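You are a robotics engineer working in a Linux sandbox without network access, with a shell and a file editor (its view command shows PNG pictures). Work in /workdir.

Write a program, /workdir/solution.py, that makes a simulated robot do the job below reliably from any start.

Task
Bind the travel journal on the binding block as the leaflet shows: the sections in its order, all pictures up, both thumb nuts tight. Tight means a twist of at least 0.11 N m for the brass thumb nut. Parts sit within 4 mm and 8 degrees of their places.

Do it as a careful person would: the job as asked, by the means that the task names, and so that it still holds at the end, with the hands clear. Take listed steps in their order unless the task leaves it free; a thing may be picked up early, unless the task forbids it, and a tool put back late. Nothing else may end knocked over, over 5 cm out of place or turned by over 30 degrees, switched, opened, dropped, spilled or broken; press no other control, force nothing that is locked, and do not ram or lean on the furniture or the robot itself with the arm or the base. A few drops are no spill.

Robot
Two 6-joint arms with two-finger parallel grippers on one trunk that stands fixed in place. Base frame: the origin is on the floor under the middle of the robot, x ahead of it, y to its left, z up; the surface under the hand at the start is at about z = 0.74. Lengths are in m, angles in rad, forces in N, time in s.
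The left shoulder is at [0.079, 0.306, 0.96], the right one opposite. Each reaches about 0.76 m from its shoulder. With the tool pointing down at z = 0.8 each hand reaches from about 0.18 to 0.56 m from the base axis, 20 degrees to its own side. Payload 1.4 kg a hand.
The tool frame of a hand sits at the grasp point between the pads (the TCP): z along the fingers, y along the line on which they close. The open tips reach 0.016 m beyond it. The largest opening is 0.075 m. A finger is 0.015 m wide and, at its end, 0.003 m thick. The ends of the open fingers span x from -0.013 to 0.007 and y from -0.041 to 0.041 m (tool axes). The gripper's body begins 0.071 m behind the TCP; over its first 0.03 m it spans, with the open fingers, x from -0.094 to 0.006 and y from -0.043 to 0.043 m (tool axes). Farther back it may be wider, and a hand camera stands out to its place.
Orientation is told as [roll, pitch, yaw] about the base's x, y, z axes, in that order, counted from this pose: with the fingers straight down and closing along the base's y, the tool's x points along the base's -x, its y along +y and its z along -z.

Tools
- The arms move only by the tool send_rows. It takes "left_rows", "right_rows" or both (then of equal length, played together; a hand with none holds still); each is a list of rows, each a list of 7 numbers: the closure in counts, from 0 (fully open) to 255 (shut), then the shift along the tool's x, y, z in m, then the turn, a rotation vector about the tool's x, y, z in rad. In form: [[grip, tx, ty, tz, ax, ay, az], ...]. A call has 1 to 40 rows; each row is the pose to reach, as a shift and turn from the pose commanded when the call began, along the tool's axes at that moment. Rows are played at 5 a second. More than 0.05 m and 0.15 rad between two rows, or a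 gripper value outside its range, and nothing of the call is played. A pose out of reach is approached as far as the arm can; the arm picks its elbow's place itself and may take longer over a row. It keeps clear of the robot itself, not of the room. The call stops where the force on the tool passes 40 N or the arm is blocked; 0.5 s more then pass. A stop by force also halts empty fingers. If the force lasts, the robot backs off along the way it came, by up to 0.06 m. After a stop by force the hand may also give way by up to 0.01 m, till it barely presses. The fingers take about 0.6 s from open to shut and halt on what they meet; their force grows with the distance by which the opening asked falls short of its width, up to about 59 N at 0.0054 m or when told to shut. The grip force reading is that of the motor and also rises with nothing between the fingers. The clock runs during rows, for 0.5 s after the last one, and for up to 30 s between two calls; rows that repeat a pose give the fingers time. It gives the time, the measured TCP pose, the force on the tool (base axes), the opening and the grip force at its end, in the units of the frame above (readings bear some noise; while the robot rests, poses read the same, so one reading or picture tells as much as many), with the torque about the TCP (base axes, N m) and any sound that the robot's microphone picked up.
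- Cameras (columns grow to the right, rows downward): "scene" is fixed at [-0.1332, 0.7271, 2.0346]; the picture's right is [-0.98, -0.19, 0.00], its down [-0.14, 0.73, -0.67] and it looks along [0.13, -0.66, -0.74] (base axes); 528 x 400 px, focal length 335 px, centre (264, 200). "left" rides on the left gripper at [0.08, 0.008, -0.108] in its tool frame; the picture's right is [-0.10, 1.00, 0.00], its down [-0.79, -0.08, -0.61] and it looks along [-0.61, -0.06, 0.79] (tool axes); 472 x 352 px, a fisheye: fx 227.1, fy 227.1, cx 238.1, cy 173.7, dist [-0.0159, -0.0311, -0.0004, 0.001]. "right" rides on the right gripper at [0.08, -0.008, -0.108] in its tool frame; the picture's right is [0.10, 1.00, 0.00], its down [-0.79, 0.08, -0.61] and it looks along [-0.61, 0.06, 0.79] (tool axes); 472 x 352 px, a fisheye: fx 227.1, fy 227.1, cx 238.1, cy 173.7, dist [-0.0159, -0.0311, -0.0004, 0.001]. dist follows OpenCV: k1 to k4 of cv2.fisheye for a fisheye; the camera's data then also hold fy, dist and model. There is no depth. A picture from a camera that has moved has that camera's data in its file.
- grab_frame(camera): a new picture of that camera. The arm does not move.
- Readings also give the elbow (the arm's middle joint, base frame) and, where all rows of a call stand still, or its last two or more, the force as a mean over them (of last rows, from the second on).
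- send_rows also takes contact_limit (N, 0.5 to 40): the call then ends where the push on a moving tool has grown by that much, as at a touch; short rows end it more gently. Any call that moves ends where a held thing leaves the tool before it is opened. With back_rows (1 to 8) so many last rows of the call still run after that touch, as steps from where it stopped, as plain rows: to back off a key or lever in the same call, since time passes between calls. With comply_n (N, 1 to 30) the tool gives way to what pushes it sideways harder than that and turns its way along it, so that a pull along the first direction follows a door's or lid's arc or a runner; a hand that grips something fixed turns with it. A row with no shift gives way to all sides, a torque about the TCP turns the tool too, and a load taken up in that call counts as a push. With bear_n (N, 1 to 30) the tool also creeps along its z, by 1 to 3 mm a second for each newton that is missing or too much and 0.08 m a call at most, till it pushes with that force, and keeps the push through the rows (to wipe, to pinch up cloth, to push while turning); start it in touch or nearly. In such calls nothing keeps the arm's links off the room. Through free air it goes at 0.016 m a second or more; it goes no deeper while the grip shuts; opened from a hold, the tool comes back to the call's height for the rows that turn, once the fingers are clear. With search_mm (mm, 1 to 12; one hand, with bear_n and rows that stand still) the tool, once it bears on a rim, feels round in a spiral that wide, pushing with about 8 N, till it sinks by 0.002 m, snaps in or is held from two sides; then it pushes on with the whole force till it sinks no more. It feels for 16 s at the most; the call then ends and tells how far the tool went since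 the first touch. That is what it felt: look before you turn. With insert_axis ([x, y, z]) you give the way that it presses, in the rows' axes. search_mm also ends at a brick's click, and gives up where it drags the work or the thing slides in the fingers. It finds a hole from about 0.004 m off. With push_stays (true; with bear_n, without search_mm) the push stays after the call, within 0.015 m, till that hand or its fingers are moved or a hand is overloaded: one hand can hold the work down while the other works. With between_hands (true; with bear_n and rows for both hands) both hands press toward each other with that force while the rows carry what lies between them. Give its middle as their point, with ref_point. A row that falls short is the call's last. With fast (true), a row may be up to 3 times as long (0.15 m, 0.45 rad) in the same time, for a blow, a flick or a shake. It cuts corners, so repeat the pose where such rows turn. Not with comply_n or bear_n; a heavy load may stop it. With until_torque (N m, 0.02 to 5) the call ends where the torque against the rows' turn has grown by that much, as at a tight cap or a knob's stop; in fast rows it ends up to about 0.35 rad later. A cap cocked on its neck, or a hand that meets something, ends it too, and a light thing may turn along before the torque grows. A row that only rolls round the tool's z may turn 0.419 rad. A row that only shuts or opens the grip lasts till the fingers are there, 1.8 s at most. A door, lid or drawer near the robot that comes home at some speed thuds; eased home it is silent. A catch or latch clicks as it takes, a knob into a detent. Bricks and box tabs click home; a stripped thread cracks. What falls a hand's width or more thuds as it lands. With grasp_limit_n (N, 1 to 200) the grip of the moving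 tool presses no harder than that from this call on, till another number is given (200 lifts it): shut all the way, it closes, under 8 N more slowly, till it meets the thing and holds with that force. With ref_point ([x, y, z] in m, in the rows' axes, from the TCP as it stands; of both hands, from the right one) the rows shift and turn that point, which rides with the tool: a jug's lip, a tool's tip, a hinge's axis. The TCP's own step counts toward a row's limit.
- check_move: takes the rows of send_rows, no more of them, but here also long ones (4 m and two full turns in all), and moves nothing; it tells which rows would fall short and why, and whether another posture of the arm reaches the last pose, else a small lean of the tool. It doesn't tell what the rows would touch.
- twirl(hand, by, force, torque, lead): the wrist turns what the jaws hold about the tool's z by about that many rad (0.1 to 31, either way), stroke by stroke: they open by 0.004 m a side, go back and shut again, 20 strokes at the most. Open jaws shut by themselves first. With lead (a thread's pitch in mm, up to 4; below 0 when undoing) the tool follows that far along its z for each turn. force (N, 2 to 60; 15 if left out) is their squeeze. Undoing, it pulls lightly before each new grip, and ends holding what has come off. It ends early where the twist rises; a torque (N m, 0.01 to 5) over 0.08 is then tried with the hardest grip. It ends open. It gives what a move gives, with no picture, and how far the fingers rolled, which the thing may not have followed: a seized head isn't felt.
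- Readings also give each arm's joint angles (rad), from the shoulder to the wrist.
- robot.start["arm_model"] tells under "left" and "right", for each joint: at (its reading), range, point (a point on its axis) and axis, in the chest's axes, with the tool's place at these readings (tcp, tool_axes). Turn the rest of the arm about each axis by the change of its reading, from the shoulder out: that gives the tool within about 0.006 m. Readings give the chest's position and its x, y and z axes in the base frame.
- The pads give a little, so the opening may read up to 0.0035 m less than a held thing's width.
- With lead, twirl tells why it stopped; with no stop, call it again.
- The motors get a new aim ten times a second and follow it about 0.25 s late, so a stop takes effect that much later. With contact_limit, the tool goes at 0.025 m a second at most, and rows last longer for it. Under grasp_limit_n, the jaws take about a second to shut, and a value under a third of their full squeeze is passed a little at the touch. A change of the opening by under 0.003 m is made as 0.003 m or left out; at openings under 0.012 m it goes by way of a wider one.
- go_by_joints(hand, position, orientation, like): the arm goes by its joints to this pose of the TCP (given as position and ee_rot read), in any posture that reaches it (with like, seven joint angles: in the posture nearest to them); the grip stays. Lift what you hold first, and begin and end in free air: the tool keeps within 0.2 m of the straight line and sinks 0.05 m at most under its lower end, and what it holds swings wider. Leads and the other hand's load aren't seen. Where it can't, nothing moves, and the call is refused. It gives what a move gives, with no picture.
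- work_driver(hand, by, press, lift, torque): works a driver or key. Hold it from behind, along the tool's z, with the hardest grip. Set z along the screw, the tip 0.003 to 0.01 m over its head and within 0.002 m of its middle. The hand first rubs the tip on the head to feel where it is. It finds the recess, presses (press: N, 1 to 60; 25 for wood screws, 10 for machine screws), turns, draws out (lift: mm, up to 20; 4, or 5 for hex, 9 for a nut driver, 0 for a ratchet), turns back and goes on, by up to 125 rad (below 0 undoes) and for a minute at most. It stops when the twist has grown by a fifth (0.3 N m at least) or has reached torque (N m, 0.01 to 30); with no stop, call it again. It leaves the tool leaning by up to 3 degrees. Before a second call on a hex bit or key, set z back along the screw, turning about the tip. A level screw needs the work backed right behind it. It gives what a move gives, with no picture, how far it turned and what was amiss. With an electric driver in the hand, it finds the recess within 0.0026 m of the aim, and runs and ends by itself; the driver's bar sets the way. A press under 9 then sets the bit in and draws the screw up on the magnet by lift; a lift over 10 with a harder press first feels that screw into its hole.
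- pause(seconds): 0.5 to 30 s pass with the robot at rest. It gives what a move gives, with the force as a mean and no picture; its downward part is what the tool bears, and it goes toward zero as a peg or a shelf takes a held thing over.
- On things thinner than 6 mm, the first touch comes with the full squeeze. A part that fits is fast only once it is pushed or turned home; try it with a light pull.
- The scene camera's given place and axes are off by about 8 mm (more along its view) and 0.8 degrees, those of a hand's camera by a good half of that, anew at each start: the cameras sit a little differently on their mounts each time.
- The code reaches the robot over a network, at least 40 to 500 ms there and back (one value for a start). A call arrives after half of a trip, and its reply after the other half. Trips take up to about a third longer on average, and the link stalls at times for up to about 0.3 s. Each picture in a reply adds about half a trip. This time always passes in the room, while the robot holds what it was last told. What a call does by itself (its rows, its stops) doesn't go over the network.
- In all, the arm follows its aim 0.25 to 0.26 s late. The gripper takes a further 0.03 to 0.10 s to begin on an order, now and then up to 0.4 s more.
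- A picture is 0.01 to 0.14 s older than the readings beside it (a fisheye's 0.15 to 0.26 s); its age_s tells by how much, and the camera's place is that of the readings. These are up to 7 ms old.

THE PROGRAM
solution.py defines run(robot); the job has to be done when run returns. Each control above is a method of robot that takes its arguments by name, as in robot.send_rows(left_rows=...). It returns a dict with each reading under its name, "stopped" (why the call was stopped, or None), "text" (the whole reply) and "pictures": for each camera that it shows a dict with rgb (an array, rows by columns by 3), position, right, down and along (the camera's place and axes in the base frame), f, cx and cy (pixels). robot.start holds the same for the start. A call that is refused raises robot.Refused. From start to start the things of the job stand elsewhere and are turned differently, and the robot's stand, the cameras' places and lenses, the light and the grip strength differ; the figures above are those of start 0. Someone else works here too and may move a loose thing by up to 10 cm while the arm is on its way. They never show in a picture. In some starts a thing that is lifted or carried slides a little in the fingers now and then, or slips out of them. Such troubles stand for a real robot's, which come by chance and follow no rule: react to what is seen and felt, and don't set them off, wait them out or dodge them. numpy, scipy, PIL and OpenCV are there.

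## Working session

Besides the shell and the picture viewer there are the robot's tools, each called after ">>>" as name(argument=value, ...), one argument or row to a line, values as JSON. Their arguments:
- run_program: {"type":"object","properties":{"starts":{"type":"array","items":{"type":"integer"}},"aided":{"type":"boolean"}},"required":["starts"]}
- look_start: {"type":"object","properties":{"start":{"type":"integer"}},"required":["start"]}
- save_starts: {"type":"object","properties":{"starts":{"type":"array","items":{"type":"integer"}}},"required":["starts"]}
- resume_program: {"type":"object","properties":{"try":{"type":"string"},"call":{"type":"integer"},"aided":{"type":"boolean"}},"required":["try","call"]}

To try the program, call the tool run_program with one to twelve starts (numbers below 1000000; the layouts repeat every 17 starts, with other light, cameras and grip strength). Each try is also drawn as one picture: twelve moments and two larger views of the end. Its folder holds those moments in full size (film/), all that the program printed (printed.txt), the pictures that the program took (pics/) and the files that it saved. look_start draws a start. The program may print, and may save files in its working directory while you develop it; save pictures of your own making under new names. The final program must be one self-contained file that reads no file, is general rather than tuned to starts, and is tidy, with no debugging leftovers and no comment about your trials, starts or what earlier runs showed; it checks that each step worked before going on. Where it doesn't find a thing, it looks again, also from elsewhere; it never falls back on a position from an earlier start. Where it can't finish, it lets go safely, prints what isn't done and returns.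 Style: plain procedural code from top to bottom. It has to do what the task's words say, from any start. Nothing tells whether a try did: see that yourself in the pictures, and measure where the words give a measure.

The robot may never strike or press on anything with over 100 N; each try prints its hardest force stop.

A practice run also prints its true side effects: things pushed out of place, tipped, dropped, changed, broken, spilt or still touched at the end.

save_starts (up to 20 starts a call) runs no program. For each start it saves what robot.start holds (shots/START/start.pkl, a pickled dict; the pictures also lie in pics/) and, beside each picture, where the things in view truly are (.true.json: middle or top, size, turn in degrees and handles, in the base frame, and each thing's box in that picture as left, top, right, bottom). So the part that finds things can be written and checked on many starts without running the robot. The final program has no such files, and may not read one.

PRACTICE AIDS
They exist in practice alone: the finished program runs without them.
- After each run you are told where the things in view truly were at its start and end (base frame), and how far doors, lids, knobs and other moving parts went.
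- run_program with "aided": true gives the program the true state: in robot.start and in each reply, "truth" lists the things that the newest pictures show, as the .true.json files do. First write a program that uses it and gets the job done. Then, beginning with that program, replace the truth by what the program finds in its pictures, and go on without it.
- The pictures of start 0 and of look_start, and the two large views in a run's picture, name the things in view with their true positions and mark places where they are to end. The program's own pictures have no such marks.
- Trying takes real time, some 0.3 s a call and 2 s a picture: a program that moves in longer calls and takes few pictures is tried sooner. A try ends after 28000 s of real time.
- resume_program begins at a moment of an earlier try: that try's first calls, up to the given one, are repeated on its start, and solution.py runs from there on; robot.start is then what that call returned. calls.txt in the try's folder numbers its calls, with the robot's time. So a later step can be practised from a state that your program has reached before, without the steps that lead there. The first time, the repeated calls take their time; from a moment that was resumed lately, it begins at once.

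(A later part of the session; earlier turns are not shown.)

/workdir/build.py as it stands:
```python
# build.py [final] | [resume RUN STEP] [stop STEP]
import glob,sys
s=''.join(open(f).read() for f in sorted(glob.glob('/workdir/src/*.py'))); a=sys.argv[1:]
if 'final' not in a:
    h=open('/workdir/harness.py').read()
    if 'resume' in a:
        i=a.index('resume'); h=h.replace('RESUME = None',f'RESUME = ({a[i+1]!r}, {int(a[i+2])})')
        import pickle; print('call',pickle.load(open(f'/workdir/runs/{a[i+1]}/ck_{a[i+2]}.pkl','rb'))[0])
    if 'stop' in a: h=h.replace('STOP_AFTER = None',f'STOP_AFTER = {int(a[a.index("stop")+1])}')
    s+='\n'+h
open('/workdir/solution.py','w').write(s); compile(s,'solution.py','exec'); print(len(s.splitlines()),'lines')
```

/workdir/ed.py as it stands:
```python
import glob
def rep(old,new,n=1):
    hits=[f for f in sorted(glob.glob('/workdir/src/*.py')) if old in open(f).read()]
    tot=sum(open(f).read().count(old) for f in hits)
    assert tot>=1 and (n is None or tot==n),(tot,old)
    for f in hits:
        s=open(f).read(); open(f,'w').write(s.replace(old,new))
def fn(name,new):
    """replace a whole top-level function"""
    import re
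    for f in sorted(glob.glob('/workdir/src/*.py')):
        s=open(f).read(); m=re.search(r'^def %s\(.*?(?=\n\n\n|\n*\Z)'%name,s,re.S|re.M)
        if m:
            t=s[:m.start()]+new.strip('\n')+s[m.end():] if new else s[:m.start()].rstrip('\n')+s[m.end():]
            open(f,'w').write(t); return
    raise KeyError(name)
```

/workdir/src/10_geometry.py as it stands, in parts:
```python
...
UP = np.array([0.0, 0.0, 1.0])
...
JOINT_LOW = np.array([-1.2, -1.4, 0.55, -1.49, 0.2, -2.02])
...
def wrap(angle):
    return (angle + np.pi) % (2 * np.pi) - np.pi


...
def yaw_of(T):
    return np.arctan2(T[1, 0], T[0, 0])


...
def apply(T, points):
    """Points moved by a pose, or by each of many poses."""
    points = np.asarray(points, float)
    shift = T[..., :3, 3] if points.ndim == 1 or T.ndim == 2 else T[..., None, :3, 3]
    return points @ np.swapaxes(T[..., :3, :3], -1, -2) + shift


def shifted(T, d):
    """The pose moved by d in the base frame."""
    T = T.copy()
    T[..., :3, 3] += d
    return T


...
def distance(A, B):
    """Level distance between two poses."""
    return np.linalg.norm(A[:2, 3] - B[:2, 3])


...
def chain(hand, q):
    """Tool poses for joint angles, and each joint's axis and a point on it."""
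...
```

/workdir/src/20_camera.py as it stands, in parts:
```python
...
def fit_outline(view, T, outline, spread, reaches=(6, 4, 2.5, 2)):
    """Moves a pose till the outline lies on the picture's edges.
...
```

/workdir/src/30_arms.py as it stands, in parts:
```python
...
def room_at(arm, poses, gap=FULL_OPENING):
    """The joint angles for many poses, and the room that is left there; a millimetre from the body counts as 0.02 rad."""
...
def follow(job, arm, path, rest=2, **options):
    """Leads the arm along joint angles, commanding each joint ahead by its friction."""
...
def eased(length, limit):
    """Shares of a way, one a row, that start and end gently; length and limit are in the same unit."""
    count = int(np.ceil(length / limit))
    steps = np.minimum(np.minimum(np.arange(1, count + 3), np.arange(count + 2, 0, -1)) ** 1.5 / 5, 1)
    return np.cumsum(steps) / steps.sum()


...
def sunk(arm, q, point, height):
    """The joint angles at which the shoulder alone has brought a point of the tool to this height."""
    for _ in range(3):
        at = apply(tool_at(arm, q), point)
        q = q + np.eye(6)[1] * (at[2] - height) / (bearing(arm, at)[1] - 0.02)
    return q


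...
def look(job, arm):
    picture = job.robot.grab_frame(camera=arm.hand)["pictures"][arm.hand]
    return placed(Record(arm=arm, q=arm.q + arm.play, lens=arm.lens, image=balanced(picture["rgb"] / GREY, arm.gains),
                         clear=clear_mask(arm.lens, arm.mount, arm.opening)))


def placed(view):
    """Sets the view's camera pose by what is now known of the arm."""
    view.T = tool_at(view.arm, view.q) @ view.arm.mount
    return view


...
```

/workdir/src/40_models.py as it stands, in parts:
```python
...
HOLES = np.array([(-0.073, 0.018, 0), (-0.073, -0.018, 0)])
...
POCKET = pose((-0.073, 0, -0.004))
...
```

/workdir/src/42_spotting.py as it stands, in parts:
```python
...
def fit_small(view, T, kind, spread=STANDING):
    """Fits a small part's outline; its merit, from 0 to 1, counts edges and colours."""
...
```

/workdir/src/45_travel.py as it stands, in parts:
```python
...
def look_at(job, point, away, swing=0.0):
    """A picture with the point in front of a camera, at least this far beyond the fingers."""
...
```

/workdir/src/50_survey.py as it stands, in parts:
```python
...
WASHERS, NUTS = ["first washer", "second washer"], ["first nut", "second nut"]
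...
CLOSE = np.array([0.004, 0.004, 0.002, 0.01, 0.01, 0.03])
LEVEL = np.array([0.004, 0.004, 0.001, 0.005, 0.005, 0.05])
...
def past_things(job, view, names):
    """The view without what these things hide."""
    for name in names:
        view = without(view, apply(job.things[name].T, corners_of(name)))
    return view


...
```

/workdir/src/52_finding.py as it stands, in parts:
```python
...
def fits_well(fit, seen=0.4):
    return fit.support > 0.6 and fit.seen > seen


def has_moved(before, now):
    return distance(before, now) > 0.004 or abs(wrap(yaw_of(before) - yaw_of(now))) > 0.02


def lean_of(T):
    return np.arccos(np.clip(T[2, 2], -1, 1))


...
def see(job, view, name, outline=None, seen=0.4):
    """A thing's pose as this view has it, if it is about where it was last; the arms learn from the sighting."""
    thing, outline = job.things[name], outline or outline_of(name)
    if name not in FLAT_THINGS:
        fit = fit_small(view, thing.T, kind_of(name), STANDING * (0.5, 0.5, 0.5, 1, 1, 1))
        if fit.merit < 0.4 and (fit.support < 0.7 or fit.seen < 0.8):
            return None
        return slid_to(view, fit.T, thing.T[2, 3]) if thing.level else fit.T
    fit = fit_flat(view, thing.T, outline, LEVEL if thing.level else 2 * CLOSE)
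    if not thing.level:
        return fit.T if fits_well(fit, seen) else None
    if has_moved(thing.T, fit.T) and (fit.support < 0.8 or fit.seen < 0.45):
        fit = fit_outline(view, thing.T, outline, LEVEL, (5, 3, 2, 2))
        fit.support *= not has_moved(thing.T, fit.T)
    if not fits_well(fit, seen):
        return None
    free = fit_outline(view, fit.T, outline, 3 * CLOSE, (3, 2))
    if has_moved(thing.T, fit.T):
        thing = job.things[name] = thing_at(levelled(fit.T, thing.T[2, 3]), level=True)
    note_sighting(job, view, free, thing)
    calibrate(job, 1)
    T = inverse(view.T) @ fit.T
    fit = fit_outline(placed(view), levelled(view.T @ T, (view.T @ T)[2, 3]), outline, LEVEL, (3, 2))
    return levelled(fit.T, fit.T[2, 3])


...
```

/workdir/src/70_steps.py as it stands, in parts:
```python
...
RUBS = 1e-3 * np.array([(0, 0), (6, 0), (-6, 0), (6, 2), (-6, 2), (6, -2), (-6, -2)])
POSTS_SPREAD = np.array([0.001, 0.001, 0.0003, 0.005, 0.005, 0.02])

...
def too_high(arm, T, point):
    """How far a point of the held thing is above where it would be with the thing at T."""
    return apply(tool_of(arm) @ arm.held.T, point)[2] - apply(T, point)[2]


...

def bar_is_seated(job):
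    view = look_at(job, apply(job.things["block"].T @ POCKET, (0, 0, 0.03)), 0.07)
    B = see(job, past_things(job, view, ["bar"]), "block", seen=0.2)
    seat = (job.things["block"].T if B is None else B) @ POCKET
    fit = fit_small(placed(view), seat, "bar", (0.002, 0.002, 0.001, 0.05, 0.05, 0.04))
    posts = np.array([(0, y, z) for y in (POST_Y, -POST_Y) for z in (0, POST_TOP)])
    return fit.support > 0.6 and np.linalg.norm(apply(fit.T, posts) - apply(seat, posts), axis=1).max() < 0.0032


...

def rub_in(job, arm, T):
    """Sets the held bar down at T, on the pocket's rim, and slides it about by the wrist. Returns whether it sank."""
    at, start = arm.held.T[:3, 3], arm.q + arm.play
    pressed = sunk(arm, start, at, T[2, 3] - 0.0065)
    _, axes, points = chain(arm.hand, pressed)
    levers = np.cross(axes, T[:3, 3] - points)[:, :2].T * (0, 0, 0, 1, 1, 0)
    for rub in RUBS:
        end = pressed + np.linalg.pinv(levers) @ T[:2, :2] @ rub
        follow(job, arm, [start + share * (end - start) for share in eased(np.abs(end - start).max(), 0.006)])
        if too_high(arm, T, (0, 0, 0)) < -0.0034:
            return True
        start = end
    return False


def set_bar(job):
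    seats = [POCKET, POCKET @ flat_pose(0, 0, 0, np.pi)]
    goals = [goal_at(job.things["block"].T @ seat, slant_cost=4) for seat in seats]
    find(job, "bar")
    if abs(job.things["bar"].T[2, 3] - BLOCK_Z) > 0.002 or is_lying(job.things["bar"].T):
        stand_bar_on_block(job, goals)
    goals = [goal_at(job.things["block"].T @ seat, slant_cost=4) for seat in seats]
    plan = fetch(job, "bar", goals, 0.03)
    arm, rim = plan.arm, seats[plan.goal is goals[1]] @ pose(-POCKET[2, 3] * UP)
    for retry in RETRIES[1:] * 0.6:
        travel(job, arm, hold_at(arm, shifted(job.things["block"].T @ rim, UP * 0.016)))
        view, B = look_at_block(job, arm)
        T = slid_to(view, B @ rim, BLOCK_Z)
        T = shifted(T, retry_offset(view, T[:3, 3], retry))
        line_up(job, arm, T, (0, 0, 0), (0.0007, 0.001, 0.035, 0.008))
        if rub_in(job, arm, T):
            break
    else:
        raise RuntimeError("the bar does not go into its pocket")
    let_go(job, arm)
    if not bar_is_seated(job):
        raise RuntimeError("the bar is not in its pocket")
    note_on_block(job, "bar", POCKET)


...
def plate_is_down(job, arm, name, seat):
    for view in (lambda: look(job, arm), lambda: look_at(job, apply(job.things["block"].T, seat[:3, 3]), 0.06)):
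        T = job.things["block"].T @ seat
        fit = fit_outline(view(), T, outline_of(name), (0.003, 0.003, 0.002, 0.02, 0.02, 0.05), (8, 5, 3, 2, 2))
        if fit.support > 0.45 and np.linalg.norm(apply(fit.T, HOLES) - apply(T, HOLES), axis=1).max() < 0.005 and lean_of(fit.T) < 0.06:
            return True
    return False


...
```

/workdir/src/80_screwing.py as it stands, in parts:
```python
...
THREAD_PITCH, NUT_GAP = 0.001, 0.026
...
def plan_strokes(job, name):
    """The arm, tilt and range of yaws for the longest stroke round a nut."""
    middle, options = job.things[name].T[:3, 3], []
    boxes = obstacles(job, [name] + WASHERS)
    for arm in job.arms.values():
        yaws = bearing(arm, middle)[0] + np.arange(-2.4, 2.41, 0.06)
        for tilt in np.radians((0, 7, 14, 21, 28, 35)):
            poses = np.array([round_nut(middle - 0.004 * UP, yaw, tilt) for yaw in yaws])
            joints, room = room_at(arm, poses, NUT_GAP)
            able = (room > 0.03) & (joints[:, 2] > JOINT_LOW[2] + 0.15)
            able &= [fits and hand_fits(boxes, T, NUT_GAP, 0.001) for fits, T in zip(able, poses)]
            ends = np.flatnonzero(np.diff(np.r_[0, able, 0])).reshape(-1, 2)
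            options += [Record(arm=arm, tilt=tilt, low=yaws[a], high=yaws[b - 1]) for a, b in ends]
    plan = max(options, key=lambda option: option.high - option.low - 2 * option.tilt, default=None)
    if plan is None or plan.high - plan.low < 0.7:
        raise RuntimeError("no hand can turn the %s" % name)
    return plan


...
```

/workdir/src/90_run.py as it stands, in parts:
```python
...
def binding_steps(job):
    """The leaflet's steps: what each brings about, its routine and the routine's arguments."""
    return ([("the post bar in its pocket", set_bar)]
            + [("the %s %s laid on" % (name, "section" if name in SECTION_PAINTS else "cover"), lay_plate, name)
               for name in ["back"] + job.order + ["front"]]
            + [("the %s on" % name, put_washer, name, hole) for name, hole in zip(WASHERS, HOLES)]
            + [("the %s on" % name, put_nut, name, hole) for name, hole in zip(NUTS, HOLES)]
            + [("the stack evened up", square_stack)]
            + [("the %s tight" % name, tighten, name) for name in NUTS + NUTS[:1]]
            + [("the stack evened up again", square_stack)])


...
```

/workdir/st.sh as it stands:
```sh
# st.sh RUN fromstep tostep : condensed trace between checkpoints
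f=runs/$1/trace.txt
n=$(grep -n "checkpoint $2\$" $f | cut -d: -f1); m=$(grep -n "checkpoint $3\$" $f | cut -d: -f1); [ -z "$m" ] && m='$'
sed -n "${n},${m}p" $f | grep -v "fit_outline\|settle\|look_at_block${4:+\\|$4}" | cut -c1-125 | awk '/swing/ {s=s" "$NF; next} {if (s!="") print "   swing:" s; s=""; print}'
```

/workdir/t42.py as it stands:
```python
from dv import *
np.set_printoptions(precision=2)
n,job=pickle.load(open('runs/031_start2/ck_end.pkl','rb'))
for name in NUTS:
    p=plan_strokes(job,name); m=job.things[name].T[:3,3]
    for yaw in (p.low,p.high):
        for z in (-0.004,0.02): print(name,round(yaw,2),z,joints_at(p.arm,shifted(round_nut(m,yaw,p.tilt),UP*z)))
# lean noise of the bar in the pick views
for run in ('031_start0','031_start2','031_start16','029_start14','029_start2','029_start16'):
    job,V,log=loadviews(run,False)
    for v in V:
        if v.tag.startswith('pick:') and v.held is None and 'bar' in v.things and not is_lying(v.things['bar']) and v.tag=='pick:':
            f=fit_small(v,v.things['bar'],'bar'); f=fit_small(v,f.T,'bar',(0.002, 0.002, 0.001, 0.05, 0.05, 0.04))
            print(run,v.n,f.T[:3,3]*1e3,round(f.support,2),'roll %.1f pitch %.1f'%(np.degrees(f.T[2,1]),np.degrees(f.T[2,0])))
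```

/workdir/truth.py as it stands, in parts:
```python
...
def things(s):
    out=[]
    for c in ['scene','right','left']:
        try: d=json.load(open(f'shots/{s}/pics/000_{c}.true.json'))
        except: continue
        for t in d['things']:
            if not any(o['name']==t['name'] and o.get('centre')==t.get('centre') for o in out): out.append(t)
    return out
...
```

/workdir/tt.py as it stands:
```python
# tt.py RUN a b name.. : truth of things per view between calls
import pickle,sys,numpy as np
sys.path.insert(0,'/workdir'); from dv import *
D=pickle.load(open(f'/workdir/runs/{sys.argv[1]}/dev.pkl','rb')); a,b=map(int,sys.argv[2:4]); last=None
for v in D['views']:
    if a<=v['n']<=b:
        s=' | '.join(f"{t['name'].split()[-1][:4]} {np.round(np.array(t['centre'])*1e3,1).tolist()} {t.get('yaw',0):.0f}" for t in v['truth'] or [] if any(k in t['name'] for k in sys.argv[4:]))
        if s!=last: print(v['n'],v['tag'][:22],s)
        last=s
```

```bash
cd /workdir && cat > e6.py <<'E'
from ed import *
fn('bar_is_seated','''def bar_is_seated(job, arm):
    """Whether the bar stands upright in its pocket, as seen by the hand that has just let it go."""
    for view in (lambda: look(job, arm), lambda: look_at(job, apply(job.things["block"].T @ POCKET, (0, 0, 0.03)), 0.07, 0.75)):
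        view = view()
        B = see(job, past_things(job, view, ["bar"]), "block", seen=0.2)
        seat = (job.things["block"].T if B is None else B) @ POCKET
        fit = fit_small(placed(view), seat, "bar", (0.002, 0.002, 0.001, 0.05, 0.05, 0.04))
        if fit.support > 0.6:
            return distance(fit.T, seat) < 0.0045 and abs(fit.T[2, 1]) < 0.038 and abs(fit.T[2, 0]) < 0.1
    return False
''')
rep("if not bar_is_seated(job):","if not bar_is_seated(job, arm):")
fn('rub_in','''def rub_in(job, arm, T):
    """Sets the held bar down at T, on the pocket's rim, and slides it about by the wrist. Returns whether it sank."""
    at, start = arm.held.T[:3, 3], arm.q + arm.play
    pressed = sunk(arm, start, at, T[2, 3] - 0.0065)
    _, axes, points = chain(arm.hand, pressed)
    levers = np.cross(axes, T[:3, 3] - points)[:, :2].T * (0, 0, 0, 1, 1, 0)

    def rub_along(start, rubs):
        path = []
        for end in pressed + rubs @ (np.linalg.pinv(levers) @ T[:2, :2]).T:
            path += [start + share * (end - start) for share in eased(np.abs(end - start).max(), 0.006)]
            start = end
        follow(job, arm, path)
        return start

    for rub in RUBS:
        start = rub_along(start, rub[None])
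        if too_high(arm, T, (0, 0, 0)) < -0.0034:
            rub_along(start, SETTLING_RUBS)
            return True
    return False
''')
rep("POSTS_SPREAD =","""# Once it has sunk it is urged both ways along its length, as one end may still lie on the rim.
SETTLING_RUBS = 1e-3 * np.array([(0, 5), (0, -5), (0, 1)])
POSTS_SPREAD =""")
rep("""        if fit.support > 0.45 and np.linalg.norm(apply(fit.T, HOLES) - apply(T, HOLES), axis=1).max() < 0.005 and lean_of(fit.T) < 0.06:
""","""        if fit.support > 0.45 and np.abs(apply(fit.T, HOLES) - apply(T, HOLES)).max() < 0.0065 and lean_of(fit.T) < 0.1:
""")
rep("""    if has_moved(thing.T, fit.T) and (fit.support < 0.8 or fit.seen < 0.45):
        fit = fit_outline(view, thing.T, outline, LEVEL, (5, 3, 2, 2))
        fit.support *= not has_moved(thing.T, fit.T)
    if not fits_well(fit, seen):
        return None
    free = fit_outline(view, fit.T, outline, 3 * CLOSE, (3, 2))
    if has_moved(thing.T, fit.T):
""","""    moved = has_moved(thing.T, fit.T)
    if moved and (fit.support < 0.8 or fit.seen < 0.45):
        fit, moved = fit_outline(view, thing.T, outline, LEVEL, (5, 3, 2, 2)), False
    if not fits_well(fit, seen) or (not moved and has_moved(thing.T, fit.T, 1.6)):
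        return None
    free = fit_outline(view, fit.T, outline, 3 * CLOSE, (3, 2))
    if moved:
""")
fn('has_moved','''def has_moved(before, now, leeway=1.0):
    return distance(before, now) > 0.004 * leeway or abs(wrap(yaw_of(before) - yaw_of(now))) > 0.02 * leeway
''')
rep("""            able = (room > 0.03) & (joints[:, 2] > JOINT_LOW[2] + 0.15)
""","""            able = (room > 0.03) & (joints[:, 2] > JOINT_LOW[2] + 0.15) & (room_at(arm, shifted(poses, 0.028 * UP), NUT_GAP)[1] > -0.04)
""")
rep("for name in NUTS + NUTS[:1]]","for name in 2 * NUTS]")
E
python e6.py && python t42.py | head -8; grep -n "def distance" -A3 src/10_geometry.py
```

```text
first nut -1.57 -0.004 [-0.34  1.1   0.76  1.17  2.02  1.21]
first nut -1.57 0.02 [-0.34  1.11  0.65  1.28  2.02  1.21]
first nut 0.71 -0.004 [-0.5   1.11  0.76  1.17  1.1  -1.14]
first nut 0.71 0.02 [-0.5   1.11  0.65  1.28  1.1  -1.14]
second nut -2.07 -0.004 [-0.44  1.08  0.76  1.39  1.81  1.66]
second nut -2.07 0.02 [-0.44  1.09  0.64  1.5   1.81  1.66]
second nut 1.11 -0.004 [-0.44  1.08  0.76  1.38  1.32 -1.53]
second nut 1.11 0.02 [-0.44  1.09  0.64  1.49  1.32 -1.53]
93:def distance(A, B):
94-    """Level distance between two poses."""
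95-    return np.linalg.norm(A[:2, 3] - B[:2, 3])
96-
```

```bash
cd /workdir && for s in 0 16; do ./st.sh 031_start$s 16 20 "shut\|find_block\|see block\|fit_small" | awk '/grip_nut/ {printf "[%s] ", $NF; next} /swing:/ {$1=""; printf "%s; ", $0; next} {print ""; print}' | cut -c1-1200 | grep -v "^$"; done; python tt.py 031_start16 440 700 nut | cut -c1-110 | awk '{print $1,$6,$7,$12,$13}' | tr '\n' ';'
```

```text
 831   1884 ## checkpoint 16
 831   1884 tighten first nut
 833   1890  plan_strokes  -> L t35 -1.56..0.60
[]]  0.03 -0.03; [825.7]]  0.02 -0.01; [825.3]]  0.05 -0.03; []]  0.04 -0.04; [824.6]]  0 -0.02; [824.3]]  0.07 -0.04; [823.9]]  0.05 -0.02; [823.6]]  -0.01 -0.02; [823.2]]  0.03 -0.03; [822.9]]  0.06 -0.06; [822.6]]  0 -0.03; [822.2]]  0.03 0; [821.9]]  0 0; [821.5]]  0.05 -0.03; [821.2]]  0.07 -0.03; [820.8]]  0.03 -0.01; [820.5]]  0.07 -0.04; [820.2]]  0.04 -0.01; [819.8]]  0.08 0.06 0.12 0.11 0.09 0.23 0.1 0.21 0.17 0.15 0.2 0.2 0.23 0.26 0.27; 
1012   2437 ## checkpoint 17
1012   2437 tighten second nut
1015   2446  plan_strokes  -> L t21 -1.77..0.75
[]]  0.03 0.01; [825.6]]  0.06 -0.01; [825.2]]  0.04 -0.01; [824.8]]  0.07 -0.01; [824.4]]  0.07 0.01; []]  0.04 -0.03; [823.6]]  0.01 -0.03; [823.2]]  0.07 -0.03; [822.8]]  0.05 -0.04; [822.4]]  0.03 -0.05; []]  0.04 -0.02; [821.6]]  0.03 -0.03; [821.2]]  0.08 -0.01; [820.8]]  -0.01 -0.01; [820.4]]  -0.01 -0.02; []]  0.02 -0.03; [819.8]]  0.03 0.01 0.01 0.02 0.09 0.06 0.03 0.04 0.06 0.05 0.05 0.05 0.05 0.05 0.01 -0.01 0.02 0.03 0.05 -0.01; [819.8]]  0.07 0.04 0.06 0.03 0.05 0.06 0.06 0.07 0.03 0.05 0.05 0.05 0.01 0.03 0.03 0.04 0.02 0.05 0.04 -0.04; [819.8]]  0.04 0.07 0.04 0.04 0.04 0.05 0.06 0.05 0.09 0.05 0.05 0.05 0.05 0.08 0.07 0.04 0.11 0.11 0.1 0.12 -0.04; [819.8]]  0.15 0.19 0.19 0.27; 
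1209   2944 ## checkpoint 18
1209   2944 tighten first nut
1212   2953  plan_strokes  -> L t35 -1.56..0.66
[819.8]]  0.09 0.15 0.18 0.24 0.29; 
1227   2985 ## checkpoint 19
1227   2985 square_stack 
1230   2994  plan_move  -> R c0.3 p[60.  0. 12.] t0 r0 y-0
1237   3011 ## checkpoint 20
 459   1130 ## checkpoint 16
 459   1130 tighten first nut
 461   1135  plan_strokes  -> L t0 -2.19..1.95
[]]  0.02 -0.04; [825.3]]  0.02 -0.02; [824.7]]  0.04 -0.02; []]  0.01 -0.03; [823.4]]  0.06 -0.01; [822.7]]  0.06 -0.03; []]  0.06 -0.07; [821.4]]  0.05 -0.03; [820.7]]  0.03 -0.04; [820.1]]  0.12 0.01; [819.8]]  0.16 0.18 0.21 0.26 0.23 0.16 0.11 0.13 0.18 0.35; 
 564   1406 ## checkpoint 17
 564   1406 tighten second nut
 566   1411  plan_strokes  -> L t0 -2.18..1.96
[]]  0.04 -0.06; [825.3]]  0.07 -0.06; [824.7]]  0.04 -0.02; []]  0.02 -0.01; [823.4]]  0.01 -0.01; [822.7]]  0.06 0.01; []]  0.02 0; [821.4]]  0.03 -0.04; [820.7]]  0.06 -0.04; [820.1]]  0.15 -0.01; [819.8]]  0.12 0.1 0.24 0.24 0.27; 
 663   1666 ## checkpoint 18
 663   1666 tighten first nut
 665   1672  plan_strokes  -> L t0 -2.19..1.95
[819.8]]  0.29; 
 673   1689 ## checkpoint 19
 673   1689 square_stack 
 675   1695  plan_move  -> L c0.0 p[60.  0. 12.] t0 r0 y-0
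 684   1715 ## checkpoint 20
440 -44.0, 769.0] 243.0, 826.0];443 204.0, 815.0]  ;445 258.0, 853.0] 243.0, 826.0];450 250.0, 826.0] 243.0, 826.0];461 251.0, 826.0] 243.0, 826.0];474 250.0, 826.0] 243.0, 825.0];482 250.0, 826.0] 243.0, 825.0];490 250.0, 826.0] 243.0, 824.0];499 250.0, 826.0] 243.0, 824.0];508 250.0, 826.0] 243.0, 823.0];516 250.0, 826.0] 243.0, 822.0];524 250.0, 826.0] 243.0, 822.0];532 250.0, 826.0] 243.0, 821.0];540 250.0, 826.0] 243.0, 820.0];549 250.0, 826.0] 243.0, 820.0];566 250.0, 826.0] 243.0, 820.0];577 250.0, 825.0] 243.0, 820.0];586 250.0, 825.0] 243.0, 820.0];594 250.0, 824.0] 243.0, 820.0];602 250.0, 824.0] 243.0, 820.0];611 250.0, 823.0] 243.0, 820.0];619 250.0, 822.0] 243.0, 820.0];628 250.0, 822.0] 243.0, 820.0];637 250.0, 821.0] 243.0, 820.0];645 250.0, 820.0] 243.0, 820.0];654 250.0, 820.0] 243.0, 820.0];665 250.0, 820.0] 243.0, 820.0];675 820.0] -161 820.0] -33;
```

```bash
cd /workdir && grep -h SOUND runs/0[23]*/trace.txt | cut -c13-120 | sort | uniq -c | sort -rn | head -5
python build.py
```

```text
2732 lines
```

>>> run_program(
  starts=[4,1,11,15,3,7,8,10],
  aided=true,
)

```text
start 4: the program ran to its end; ended at 911 s after 455 calls; force stops 0; side effects: none; picture: runs/032_start4/film.png
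truly, at the start (base frame, m): binding block middle [0.451, 0.174, 0.755], turned -86.0 degrees; brass post bar middle [0.719, -0.143, 0.746], turned 43.0 degrees; black back cover middle [0.318, 0.199, 0.756], turned -102.0 degrees; purple journal section middle [0.407, -0.038, 0.756], turned -88.0 degrees; yellow journal section middle [0.353, 0.434, 0.756], turned -102.0 degrees; teal journal section middle [0.611, 0.379, 0.756], turned -102.0 degrees; red journal section middle [0.495, -0.034, 0.756], turned -88.0 degrees; green journal section middle [0.439, 0.415, 0.756], turned -102.0 degrees; pink journal section middle [0.582, -0.031, 0.756], turned -88.0 degrees; blue journal section middle [0.525, 0.397, 0.756], turned -102.0 degrees; orange journal section middle [0.319, -0.041, 0.756], turned -88.0 degrees; brown front cover middle [0.617, 0.183, 0.756], turned -77.0 degrees; brass thumb nut middle [0.284, -0.19, 0.746], turned 90.0 degrees; brass thumb nut middle [0.257, 0.005, 0.746], turned 159.0 degrees; white card box left front ear middle [0.364, -0.481, 0.741], turned to -0.0 degrees (shut 90.0, open 0.0); red paint tube middle [0.375, -0.348, 0.75], turned -82.0 degrees
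truly, at the end (base frame, m): binding block middle [0.451, 0.174, 0.755], turned -86.0 degrees; brass post bar middle [0.745, -0.189, 0.746], turned 35.0 degrees; black back cover middle [0.318, 0.199, 0.756], turned -102.0 degrees; purple journal section middle [0.407, -0.038, 0.756], turned -88.0 degrees; yellow journal section middle [0.353, 0.434, 0.756], turned -102.0 degrees; teal journal section middle [0.611, 0.379, 0.756], turned -102.0 degrees; red journal section middle [0.495, -0.034, 0.756], turned -88.0 degrees; green journal section middle [0.439, 0.415, 0.756], turned -102.0 degrees; pink journal section middle [0.582, -0.031, 0.756], turned -88.0 degrees; blue journal section middle [0.525, 0.397, 0.756], turned -102.0 degrees; orange journal section middle [0.319, -0.041, 0.756], turned -88.0 degrees; brown front cover middle [0.617, 0.183, 0.756], turned -77.0 degrees; leather washer middle [0.549, -0.214, 0.758], turned 99.0 degrees; leather washer middle [0.598, -0.206, 0.758], turned 99.0 degrees; brass thumb nut middle [0.284, -0.19, 0.746], turned 90.0 degrees; brass thumb nut middle [0.257, 0.005, 0.746], turned 159.0 degrees
truly, parts that move: white card box left front ear turns from 90 (shut) to 0 (open) degrees: -0 at the start, -0 to -0 on the way, -0 at the end; white card box left side turns from 90 (shut) to 0 (open) degrees: 0 at the start, 0 to 0 on the way, 0 at the end
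Stopped, as the bar is not to be found. Not done: the post bar in its pocket; the back cover laid on; the purple section laid on; the yellow section laid on; the teal section laid on; the red section laid on; the green section laid on; the pink section laid on; the blue section laid on; the orange section laid on; the front cover laid on; the first washer on; the second washer on; the first nut on; the second nut on; the stack evened up; the first nut tight; the second nut tight; the first nut tight; the second nut tight; the stack evened up again.
calls 455 t 911 pictures 198 mishaps 6

start 1: the program ran to its end; ended at 1746 s after 699 calls; force stops 0; side effects: none; picture: runs/032_start1/film.png
truly, at the start (base frame, m): binding block middle [0.421, 0.021, 0.755], turned -90.0 degrees; brass post bar middle [0.353, -0.402, 0.77], turned 85.0 degrees; black back cover middle [0.272, 0.005, 0.756], turned -85.0 degrees; purple journal section middle [0.388, -0.194, 0.756], turned -87.0 degrees; yellow journal section middle [0.295, 0.229, 0.756], turned -83.0 degrees; teal journal section middle [0.557, 0.263, 0.756], turned -83.0 degrees; red journal section middle [0.476, -0.189, 0.756], turned -87.0 degrees; green journal section middle [0.383, 0.24, 0.756], turned -83.0 degrees; pink journal section middle [0.564, -0.185, 0.756], turned -87.0 degrees; blue journal section middle [0.47, 0.251, 0.756], turned -83.0 degrees; orange journal section middle [0.301, -0.199, 0.756], turned -87.0 degrees; brown front cover middle [0.563, 0.039, 0.756], turned -85.0 degrees; leather washer middle [0.394, -0.33, 0.758], turned 90.0 degrees; leather washer middle [0.444, -0.33, 0.758], turned 90.0 degrees; brass thumb nut middle [0.516, -0.371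, 0.748], turned -1.0 degrees; brass thumb nut middle [0.429, -0.415, 0.746], turned -68.0 degrees
truly, at the end (base frame, m): binding block middle [0.421, 0.021, 0.755], turned -90.0 degrees; brass post bar middle [0.421, 0.094, 0.796], turned 90.0 degrees; black back cover middle [0.421, 0.021, 0.772], turned -89.0 degrees; purple journal section middle [0.421, 0.021, 0.775], turned -89.0 degrees; yellow journal section middle [0.421, 0.02, 0.779], turned -89.0 degrees; teal journal section middle [0.421, 0.021, 0.783], turned -89.0 degrees; red journal section middle [0.421, 0.021, 0.787], turned -89.0 degrees; green journal section middle [0.421, 0.021, 0.791], turned -89.0 degrees; pink journal section middle [0.421, 0.02, 0.795], turned -90.0 degrees; blue journal section middle [0.421, 0.021, 0.799], turned -90.0 degrees; orange journal section middle [0.422, 0.021, 0.803], turned -90.0 degrees; brown front cover middle [0.421, 0.021, 0.807], turned -90.0 degrees; leather washer middle [0.439, 0.094, 0.811], turned 105.0 degrees; leather washer middle [0.404, 0.094, 0.811], turned 118.0 degrees; brass thumb nut middle [0.403, 0.094, 0.82], turned -171.0 degrees; brass thumb nut middle [0.439, 0.094, 0.82], turned -100.0 degrees
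truly, parts that move: white card box left back ear turns from 90 (shut) to 0 (open) degrees: 0 at the start, 0 to 0 on the way, 0 at the end; white card box inner wall turns from 90 (shut) to 0 (open) degrees: 0 at the start, 0 to 0 on the way, 0 at the end
The journal is bound.
calls 699 t 1746 pictures 166 mishaps 0

start 11: the program ran to its end; ended at 2161 s after 901 calls; force stops 0; side effects: none; picture: runs/032_start11/film.png
truly, at the start (base frame, m): binding block middle [0.355, 0.092, 0.755], turned 98.0 degrees; brass post bar middle [0.554, -0.325, 0.778], turned 134.0 degrees; black back cover middle [0.221, 0.074, 0.756], turned -101.0 degrees; purple journal section middle [0.311, -0.137, 0.756], turned -95.0 degrees; yellow journal section middle [0.224, 0.306, 0.756], turned -82.0 degrees; teal journal section middle [0.485, 0.345, 0.756], turned -82.0 degrees; red journal section middle [0.398, -0.145, 0.756], turned -95.0 degrees; green journal section middle [0.311, 0.319, 0.756], turned -82.0 degrees; pink journal section middle [0.486, -0.153, 0.756], turned -95.0 degrees; blue journal section middle [0.398, 0.332, 0.756], turned -82.0 degrees; orange journal section middle [0.223, -0.13, 0.756], turned -95.0 degrees; brown front cover middle [0.482, 0.086, 0.756], turned -78.0 degrees; leather washer middle [0.425, -0.316, 0.758], turned 97.0 degrees; leather washer middle [0.475, -0.31, 0.758], turned 97.0 degrees; brass thumb nut middle [0.285, -0.249, 0.746], turned -85.0 degrees; drying rest middle [0.355, -0.141, 0.747], turned -95.0 degrees
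truly, at the end (base frame, m): binding block middle [0.355, 0.092, 0.755], turned 98.0 degrees; black back cover middle [0.355, 0.091, 0.772], turned 98.0 degrees; purple journal section middle [0.355, 0.091, 0.775], turned 98.0 degrees; yellow journal section middle [0.355, 0.091, 0.779], turned 98.0 degrees; teal journal section middle [0.355, 0.091, 0.783], turned 98.0 degrees; red journal section middle [0.355, 0.091, 0.787], turned 98.0 degrees; green journal section middle [0.355, 0.091, 0.791], turned 98.0 degrees; pink journal section middle [0.354, 0.091, 0.795], turned 98.0 degrees; blue journal section middle [0.355, 0.091, 0.799], turned 98.0 degrees; orange journal section middle [0.355, 0.091, 0.803], turned 98.0 degrees; brown front cover middle [0.356, 0.091, 0.807], turned 98.0 degrees; leather washer middle [0.347, 0.016, 0.811], turned 120.0 degrees; brass thumb nut middle [0.347, 0.017, 0.82], turned 167.0 degrees; red paint tube middle [0.275, -0.449, 0.75], turned -82.0 degrees; yellow paint tube middle [0.35, -0.449, 0.75], turned -96.0 degrees; white card box left front ear middle [0.264, -0.581, 0.741], turned to -0.0 degrees (shut 90.0, open 0.0)
truly, parts that move: white card box left back ear turns from 90 (shut) to 0 (open) degrees: 0 at the start, 0 to 0 on the way, 0 at the end; white card box left lid wing turns from 90 (shut) to 0 (open) degrees: 0 at the start, 0 to 0 on the way, 0 at the end; white card box left side turns from 90 (shut) to 0 (open) degrees: 0 at the start, 0 to 0 on the way, 0 at the end; white card box left front ear turns from 90 (shut) to 0 (open) degrees: -0 at the start, -0 to -0 on the way, -0 at the end
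The journal is bound.
calls 901 t 2161 pictures 202 mishaps 6

start 15: the program ran to its end; ended at 1393 s after 525 calls; force stops 0; side effects: none; picture: runs/032_start15/film.png
truly, at the start (base frame, m): binding block middle [0.518, 0.042, 0.755], turned -99.0 degrees; brass post bar middle [0.594, -0.406, 0.77], turned -69.0 degrees; black back cover middle [0.363, 0.032, 0.756], turned -103.0 degrees; purple journal section middle [0.459, -0.2, 0.756], turned -84.0 degrees; yellow journal section middle [0.364, 0.246, 0.756], turned -84.0 degrees; teal journal section middle [0.627, 0.272, 0.756], turned -84.0 degrees; red journal section middle [0.547, -0.191, 0.756], turned -84.0 degrees; green journal section middle [0.452, 0.255, 0.756], turned -84.0 degrees; pink journal section middle [0.634, -0.182, 0.756], turned -84.0 degrees; blue journal section middle [0.539, 0.263, 0.756], turned -84.0 degrees; orange journal section middle [0.372, -0.209, 0.756], turned -84.0 degrees; brown front cover middle [0.655, 0.013, 0.756], turned -94.0 degrees; leather washer middle [0.485, -0.338, 0.758], turned 90.0 degrees; leather washer middle [0.535, -0.338, 0.758], turned 90.0 degrees; brass thumb nut middle [0.34, -0.087, 0.746], turned 32.0 degrees; brass thumb nut middle [0.427, -0.395, 0.746], turned 144.0 degrees
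truly, at the end (base frame, m): binding block middle [0.518, 0.042, 0.755], turned -99.0 degrees; brass post bar middle [0.529, 0.114, 0.796], turned -98.0 degrees; black back cover middle [0.523, 0.042, 0.772], turned -96.0 degrees; purple journal section middle [0.522, 0.042, 0.775], turned -96.0 degrees; yellow journal section middle [0.521, 0.042, 0.779], turned -96.0 degrees; teal journal section middle [0.515, 0.043, 0.783], turned -100.0 degrees; red journal section middle [0.516, 0.042, 0.787], turned -100.0 degrees; green journal section middle [0.517, 0.042, 0.791], turned -99.0 degrees; pink journal section middle [0.519, 0.042, 0.795], turned -97.0 degrees; blue journal section middle [0.52, 0.042, 0.799], turned -97.0 degrees; orange journal section middle [0.517, 0.042, 0.803], turned -99.0 degrees; brown front cover middle [0.634, 0.005, 0.756], turned -78.0 degrees; leather washer middle [0.485, -0.338, 0.758], turned 90.0 degrees; leather washer middle [0.535, -0.338, 0.758], turned 90.0 degrees; brass thumb nut middle [0.34, -0.087, 0.746], turned 32.0 degrees; brass thumb nut middle [0.427, -0.395, 0.746], turned 144.0 degrees
Stopped, as there is no way to take the front. Not done: the front cover laid on; the first washer on; the second washer on; the first nut on; the second nut on; the stack evened up; the first nut tight; the second nut tight; the first nut tight; the second nut tight; the stack evened up again.
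calls 525 t 1393 pictures 113 mishaps 7

start 3: the program ran to its end; ended at 1877 s after 768 calls; force stops 0; side effects: none; picture: runs/032_start3/film.png
truly, at the start (base frame, m): binding block middle [0.46, 0.064, 0.755], turned -99.0 degrees; brass post bar middle [0.309, -0.304, 0.77], turned -116.0 degrees; black back cover middle [0.305, 0.105, 0.756], turned -93.0 degrees; purple journal section middle [0.384, -0.153, 0.756], turned -89.0 degrees; yellow journal section middle [0.334, 0.378, 0.756], turned -102.0 degrees; teal journal section middle [0.592, 0.324, 0.756], turned -102.0 degrees; red journal section middle [0.472, -0.151, 0.756], turned -89.0 degrees; green journal section middle [0.42, 0.36, 0.756], turned -102.0 degrees; pink journal section middle [0.56, -0.149, 0.756], turned -89.0 degrees; blue journal section middle [0.506, 0.342, 0.756], turned -102.0 degrees; orange journal section middle [0.296, -0.154, 0.756], turned -89.0 degrees; brown front cover middle [0.602, 0.058, 0.756], turned -104.0 degrees; leather washer middle [0.474, -0.288, 0.758], turned 90.0 degrees; leather washer middle [0.524, -0.288, 0.758], turned 90.0 degrees; brass thumb nut middle [0.589, -0.264, 0.754], turned 152.0 degrees; brass thumb nut middle [0.572, -0.385, 0.746], turned 157.0 degrees
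truly, at the end (base frame, m): binding block middle [0.46, 0.064, 0.755], turned -99.0 degrees; brass post bar middle [0.471, 0.136, 0.796], turned -100.0 degrees; black back cover middle [0.459, 0.065, 0.772], turned -99.0 degrees; purple journal section middle [0.459, 0.065, 0.775], turned -99.0 degrees; yellow journal section middle [0.459, 0.064, 0.779], turned -99.0 degrees; teal journal section middle [0.459, 0.064, 0.783], turned -99.0 degrees; red journal section middle [0.459, 0.064, 0.787], turned -99.0 degrees; green journal section middle [0.459, 0.064, 0.791], turned -99.0 degrees; pink journal section middle [0.459, 0.064, 0.795], turned -99.0 degrees; blue journal section middle [0.459, 0.064, 0.799], turned -99.0 degrees; orange journal section middle [0.459, 0.064, 0.803], turned -100.0 degrees; brown front cover middle [0.459, 0.065, 0.807], turned -100.0 degrees; leather washer middle [0.488, 0.134, 0.811], turned 54.0 degrees; leather washer middle [0.453, 0.14, 0.811], turned 57.0 degrees; brass thumb nut middle [0.453, 0.139, 0.82], turned 110.0 degrees; brass thumb nut middle [0.489, 0.133, 0.82], turned 72.0 degrees
truly, parts that move: white card box left back ear turns from 90 (shut) to 0 (open) degrees: 0 at the start, 0 to 0 on the way, 0 at the end; white card box left front ear turns from 90 (shut) to 0 (open) degrees: -0 at the start, -0 to -0 on the way, -0 at the end; white card box inner wall turns from 90 (shut) to 0 (open) degrees: 0 at the start, 0 to 0 on the way, 0 at the end; white card box front wall turns from 90 (shut) to 0 (open) degrees: -0 at the start, -0 to -0 on the way, -0 at the end
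The journal is bound.
calls 768 t 1877 pictures 172 mishaps 0

start 7: the program ran to its end; ended at 3124 s after 1205 calls; force stops 0; side effects: none; picture: runs/032_start7/film.png
truly, at the start (base frame, m): binding block middle [0.512, 0.017, 0.755], turned -96.0 degrees; brass post bar middle [0.618, -0.409, 0.77], turned 21.0 degrees; black back cover middle [0.387, 0.039, 0.756], turned -91.0 degrees; purple journal section middle [0.441, -0.193, 0.756], turned -94.0 degrees; yellow journal section middle [0.369, 0.236, 0.756], turned -83.0 degrees; teal journal section middle [0.631, 0.269, 0.756], turned -83.0 degrees; red journal section middle [0.529, -0.199, 0.756], turned -94.0 degrees; green journal section middle [0.456, 0.247, 0.756], turned -83.0 degrees; pink journal section middle [0.616, -0.206, 0.756], turned -94.0 degrees; blue journal section middle [0.543, 0.258, 0.756], turned -83.0 degrees; orange journal section middle [0.353, -0.186, 0.756], turned -94.0 degrees; brown front cover middle [0.664, -0.009, 0.756], turned -100.0 degrees; leather washer middle [0.485, -0.338, 0.758], turned 90.0 degrees; leather washer middle [0.535, -0.338, 0.758], turned 90.0 degrees; brass thumb nut middle [0.48, -0.412, 0.746], turned -169.0 degrees; brass thumb nut middle [0.325, -0.305, 0.746], turned -111.0 degrees
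truly, at the end (base frame, m): binding block middle [0.512, 0.017, 0.755], turned -96.0 degrees; black back cover middle [0.512, 0.017, 0.772], turned -96.0 degrees; purple journal section middle [0.512, 0.018, 0.775], turned -97.0 degrees; yellow journal section middle [0.512, 0.017, 0.779], turned -96.0 degrees; teal journal section middle [0.512, 0.017, 0.783], turned -96.0 degrees; red journal section middle [0.512, 0.017, 0.787], turned -97.0 degrees; green journal section middle [0.512, 0.017, 0.791], turned -96.0 degrees; pink journal section middle [0.512, 0.017, 0.795], turned -96.0 degrees; blue journal section middle [0.512, 0.017, 0.799], turned -97.0 degrees; orange journal section middle [0.513, 0.017, 0.803], turned -96.0 degrees; brown front cover middle [0.512, 0.018, 0.807], turned -97.0 degrees; leather washer middle [0.503, 0.092, 0.811], turned -96.0 degrees; leather washer middle [0.538, 0.088, 0.811], turned -79.0 degrees; brass thumb nut middle [0.503, 0.092, 0.82], turned -112.0 degrees; brass thumb nut middle [0.538, 0.088, 0.82], turned 53.0 degrees; red paint tube middle [0.425, -0.499, 0.75], turned -82.0 degrees
truly, parts that move: white card box left front ear turns from 90 (shut) to 0 (open) degrees: -0 at the start, -0 to -0 on the way, -0 at the end
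The journal is bound.
calls 1205 t 3124 pictures 265 mishaps 8

start 8: the program ran to its end; ended at 2018 s after 793 calls; force stops 0; side effects: none; picture: runs/032_start8/film.png
truly, at the start (base frame, m): binding block middle [0.498, 0.091, 0.755], turned -84.0 degrees; brass post bar middle [0.492, -0.361, 0.77], turned 105.0 degrees; black back cover middle [0.369, 0.078, 0.756], turned -81.0 degrees; purple journal section middle [0.462, -0.132, 0.756], turned -95.0 degrees; yellow journal section middle [0.385, 0.349, 0.756], turned -99.0 degrees; teal journal section middle [0.646, 0.307, 0.756], turned -99.0 degrees; red journal section middle [0.549, -0.14, 0.756], turned -95.0 degrees; green journal section middle [0.472, 0.335, 0.756], turned -99.0 degrees; pink journal section middle [0.637, -0.148, 0.756], turned -95.0 degrees; blue journal section middle [0.559, 0.321, 0.756], turned -99.0 degrees; orange journal section middle [0.374, -0.124, 0.756], turned -95.0 degrees; brown front cover middle [0.615, 0.057, 0.756], turned -84.0 degrees; leather washer middle [0.486, -0.282, 0.758], turned 90.0 degrees; leather washer middle [0.536, -0.282, 0.758], turned 90.0 degrees; fittings board middle [0.496, -0.282, 0.749], turned -90.0 degrees; drying rest middle [0.506, -0.136, 0.747], turned -95.0 degrees
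truly, at the end (base frame, m): binding block middle [0.498, 0.091, 0.755], turned -84.0 degrees; black back cover middle [0.497, 0.092, 0.772], turned -84.0 degrees; purple journal section middle [0.494, 0.091, 0.775], turned -87.0 degrees; yellow journal section middle [0.496, 0.091, 0.779], turned -86.0 degrees; teal journal section middle [0.498, 0.091, 0.783], turned -84.0 degrees; red journal section middle [0.496, 0.092, 0.787], turned -85.0 degrees; green journal section middle [0.497, 0.091, 0.791], turned -84.0 degrees; pink journal section middle [0.496, 0.091, 0.795], turned -85.0 degrees; blue journal section middle [0.497, 0.092, 0.799], turned -84.0 degrees; brown front cover middle [0.499, 0.092, 0.807], turned -84.0 degrees; leather washer middle [0.535, -0.281, 0.758], turned 90.0 degrees; brass thumb nut middle [0.681, -0.3, 0.746], turned -8.0 degrees; red paint tube middle [0.425, -0.449, 0.75], turned -82.0 degrees; white card box left front ear middle [0.414, -0.581, 0.741], turned to -0.0 degrees (shut 90.0, open 0.0); yellow paint tube middle [0.5, -0.449, 0.75], turned -96.0 degrees; white card box inner wall middle [0.365, -0.7, 0.741], turned to 0.0 degrees (shut 90.0, open 0.0)
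truly, parts that move: white card box left front ear turns from 90 (shut) to 0 (open) degrees: -0 at the start, -0 to -0 on the way, -0 at the end; white card box inner wall turns from 90 (shut) to 0 (open) degrees: 0 at the start, 0 to 0 on the way, 0 at the end
Stopped, as there is no room to look. Not done: the first washer on; the second washer on; the first nut on; the second nut on; the stack evened up; the first nut tight; the second nut tight; the first nut tight; the second nut tight; the stack evened up again.
calls 793 t 2018 pictures 199 mishaps 7

start 10: the program ran to its end; ended at 1815 s after 767 calls; force stops 0; side effects: none; picture: runs/032_start10/film.png
truly, at the start (base frame, m): binding block middle [0.504, 0.095, 0.755], turned -101.0 degrees; brass post bar middle [0.674, -0.276, 0.77], turned -81.0 degrees; black back cover middle [0.37, 0.039, 0.756], turned -81.0 degrees; purple journal section middle [0.451, -0.156, 0.756], turned -87.0 degrees; yellow journal section middle [0.376, 0.315, 0.756], turned -83.0 degrees; teal journal section middle [0.638, 0.349, 0.756], turned -83.0 degrees; red journal section middle [0.539, -0.151, 0.756], turned -87.0 degrees; green journal section middle [0.464, 0.327, 0.756], turned -83.0 degrees; pink journal section middle [0.627, -0.146, 0.756], turned -87.0 degrees; blue journal section middle [0.551, 0.338, 0.756], turned -83.0 degrees; orange journal section middle [0.363, -0.161, 0.756], turned -87.0 degrees; brown front cover middle [0.659, 0.123, 0.756], turned -79.0 degrees; leather washer middle [0.485, -0.288, 0.758], turned 90.0 degrees; leather washer middle [0.535, -0.288, 0.758], turned 90.0 degrees; drying rest middle [0.37, 0.039, 0.747], turned -81.0 degrees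; red paint tube middle [0.425, -0.448, 0.75], turned -82.0 degrees
truly, at the end (base frame, m): binding block middle [0.504, 0.095, 0.755], turned -101.0 degrees; black back cover middle [0.504, 0.096, 0.772], turned -101.0 degrees; purple journal section middle [0.504, 0.095, 0.775], turned -101.0 degrees; yellow journal section middle [0.504, 0.095, 0.779], turned -101.0 degrees; teal journal section middle [0.504, 0.095, 0.783], turned -101.0 degrees; red journal section middle [0.504, 0.095, 0.787], turned -101.0 degrees; green journal section middle [0.504, 0.095, 0.791], turned -101.0 degrees; pink journal section middle [0.503, 0.095, 0.795], turned -101.0 degrees; blue journal section middle [0.503, 0.095, 0.799], turned -101.0 degrees; orange journal section middle [0.503, 0.095, 0.803], turned -101.0 degrees; brown front cover middle [0.503, 0.096, 0.807], turned -101.0 degrees; leather washer middle [0.535, 0.163, 0.811], turned -131.0 degrees; brass thumb nut middle [0.536, 0.163, 0.82], turned 134.0 degrees; red paint tube middle [0.425, -0.448, 0.75], turned -82.0 degrees; white card box left front ear middle [0.414, -0.581, 0.741], turned to -0.0 degrees (shut 90.0, open 0.0); yellow paint tube middle [0.5, -0.448, 0.75], turned -96.0 degrees
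truly, parts that move: white card box left front ear turns from 90 (shut) to 0 (open) degrees: -0 at the start, -0 to -0 on the way, -0 at the end; white card box inner wall turns from 90 (shut) to 0 (open) degrees: 0 at the start, 0 to 0 on the way, 0 at the end
The journal is bound.
calls 767 t 1815 pictures 179 mishaps 0
```

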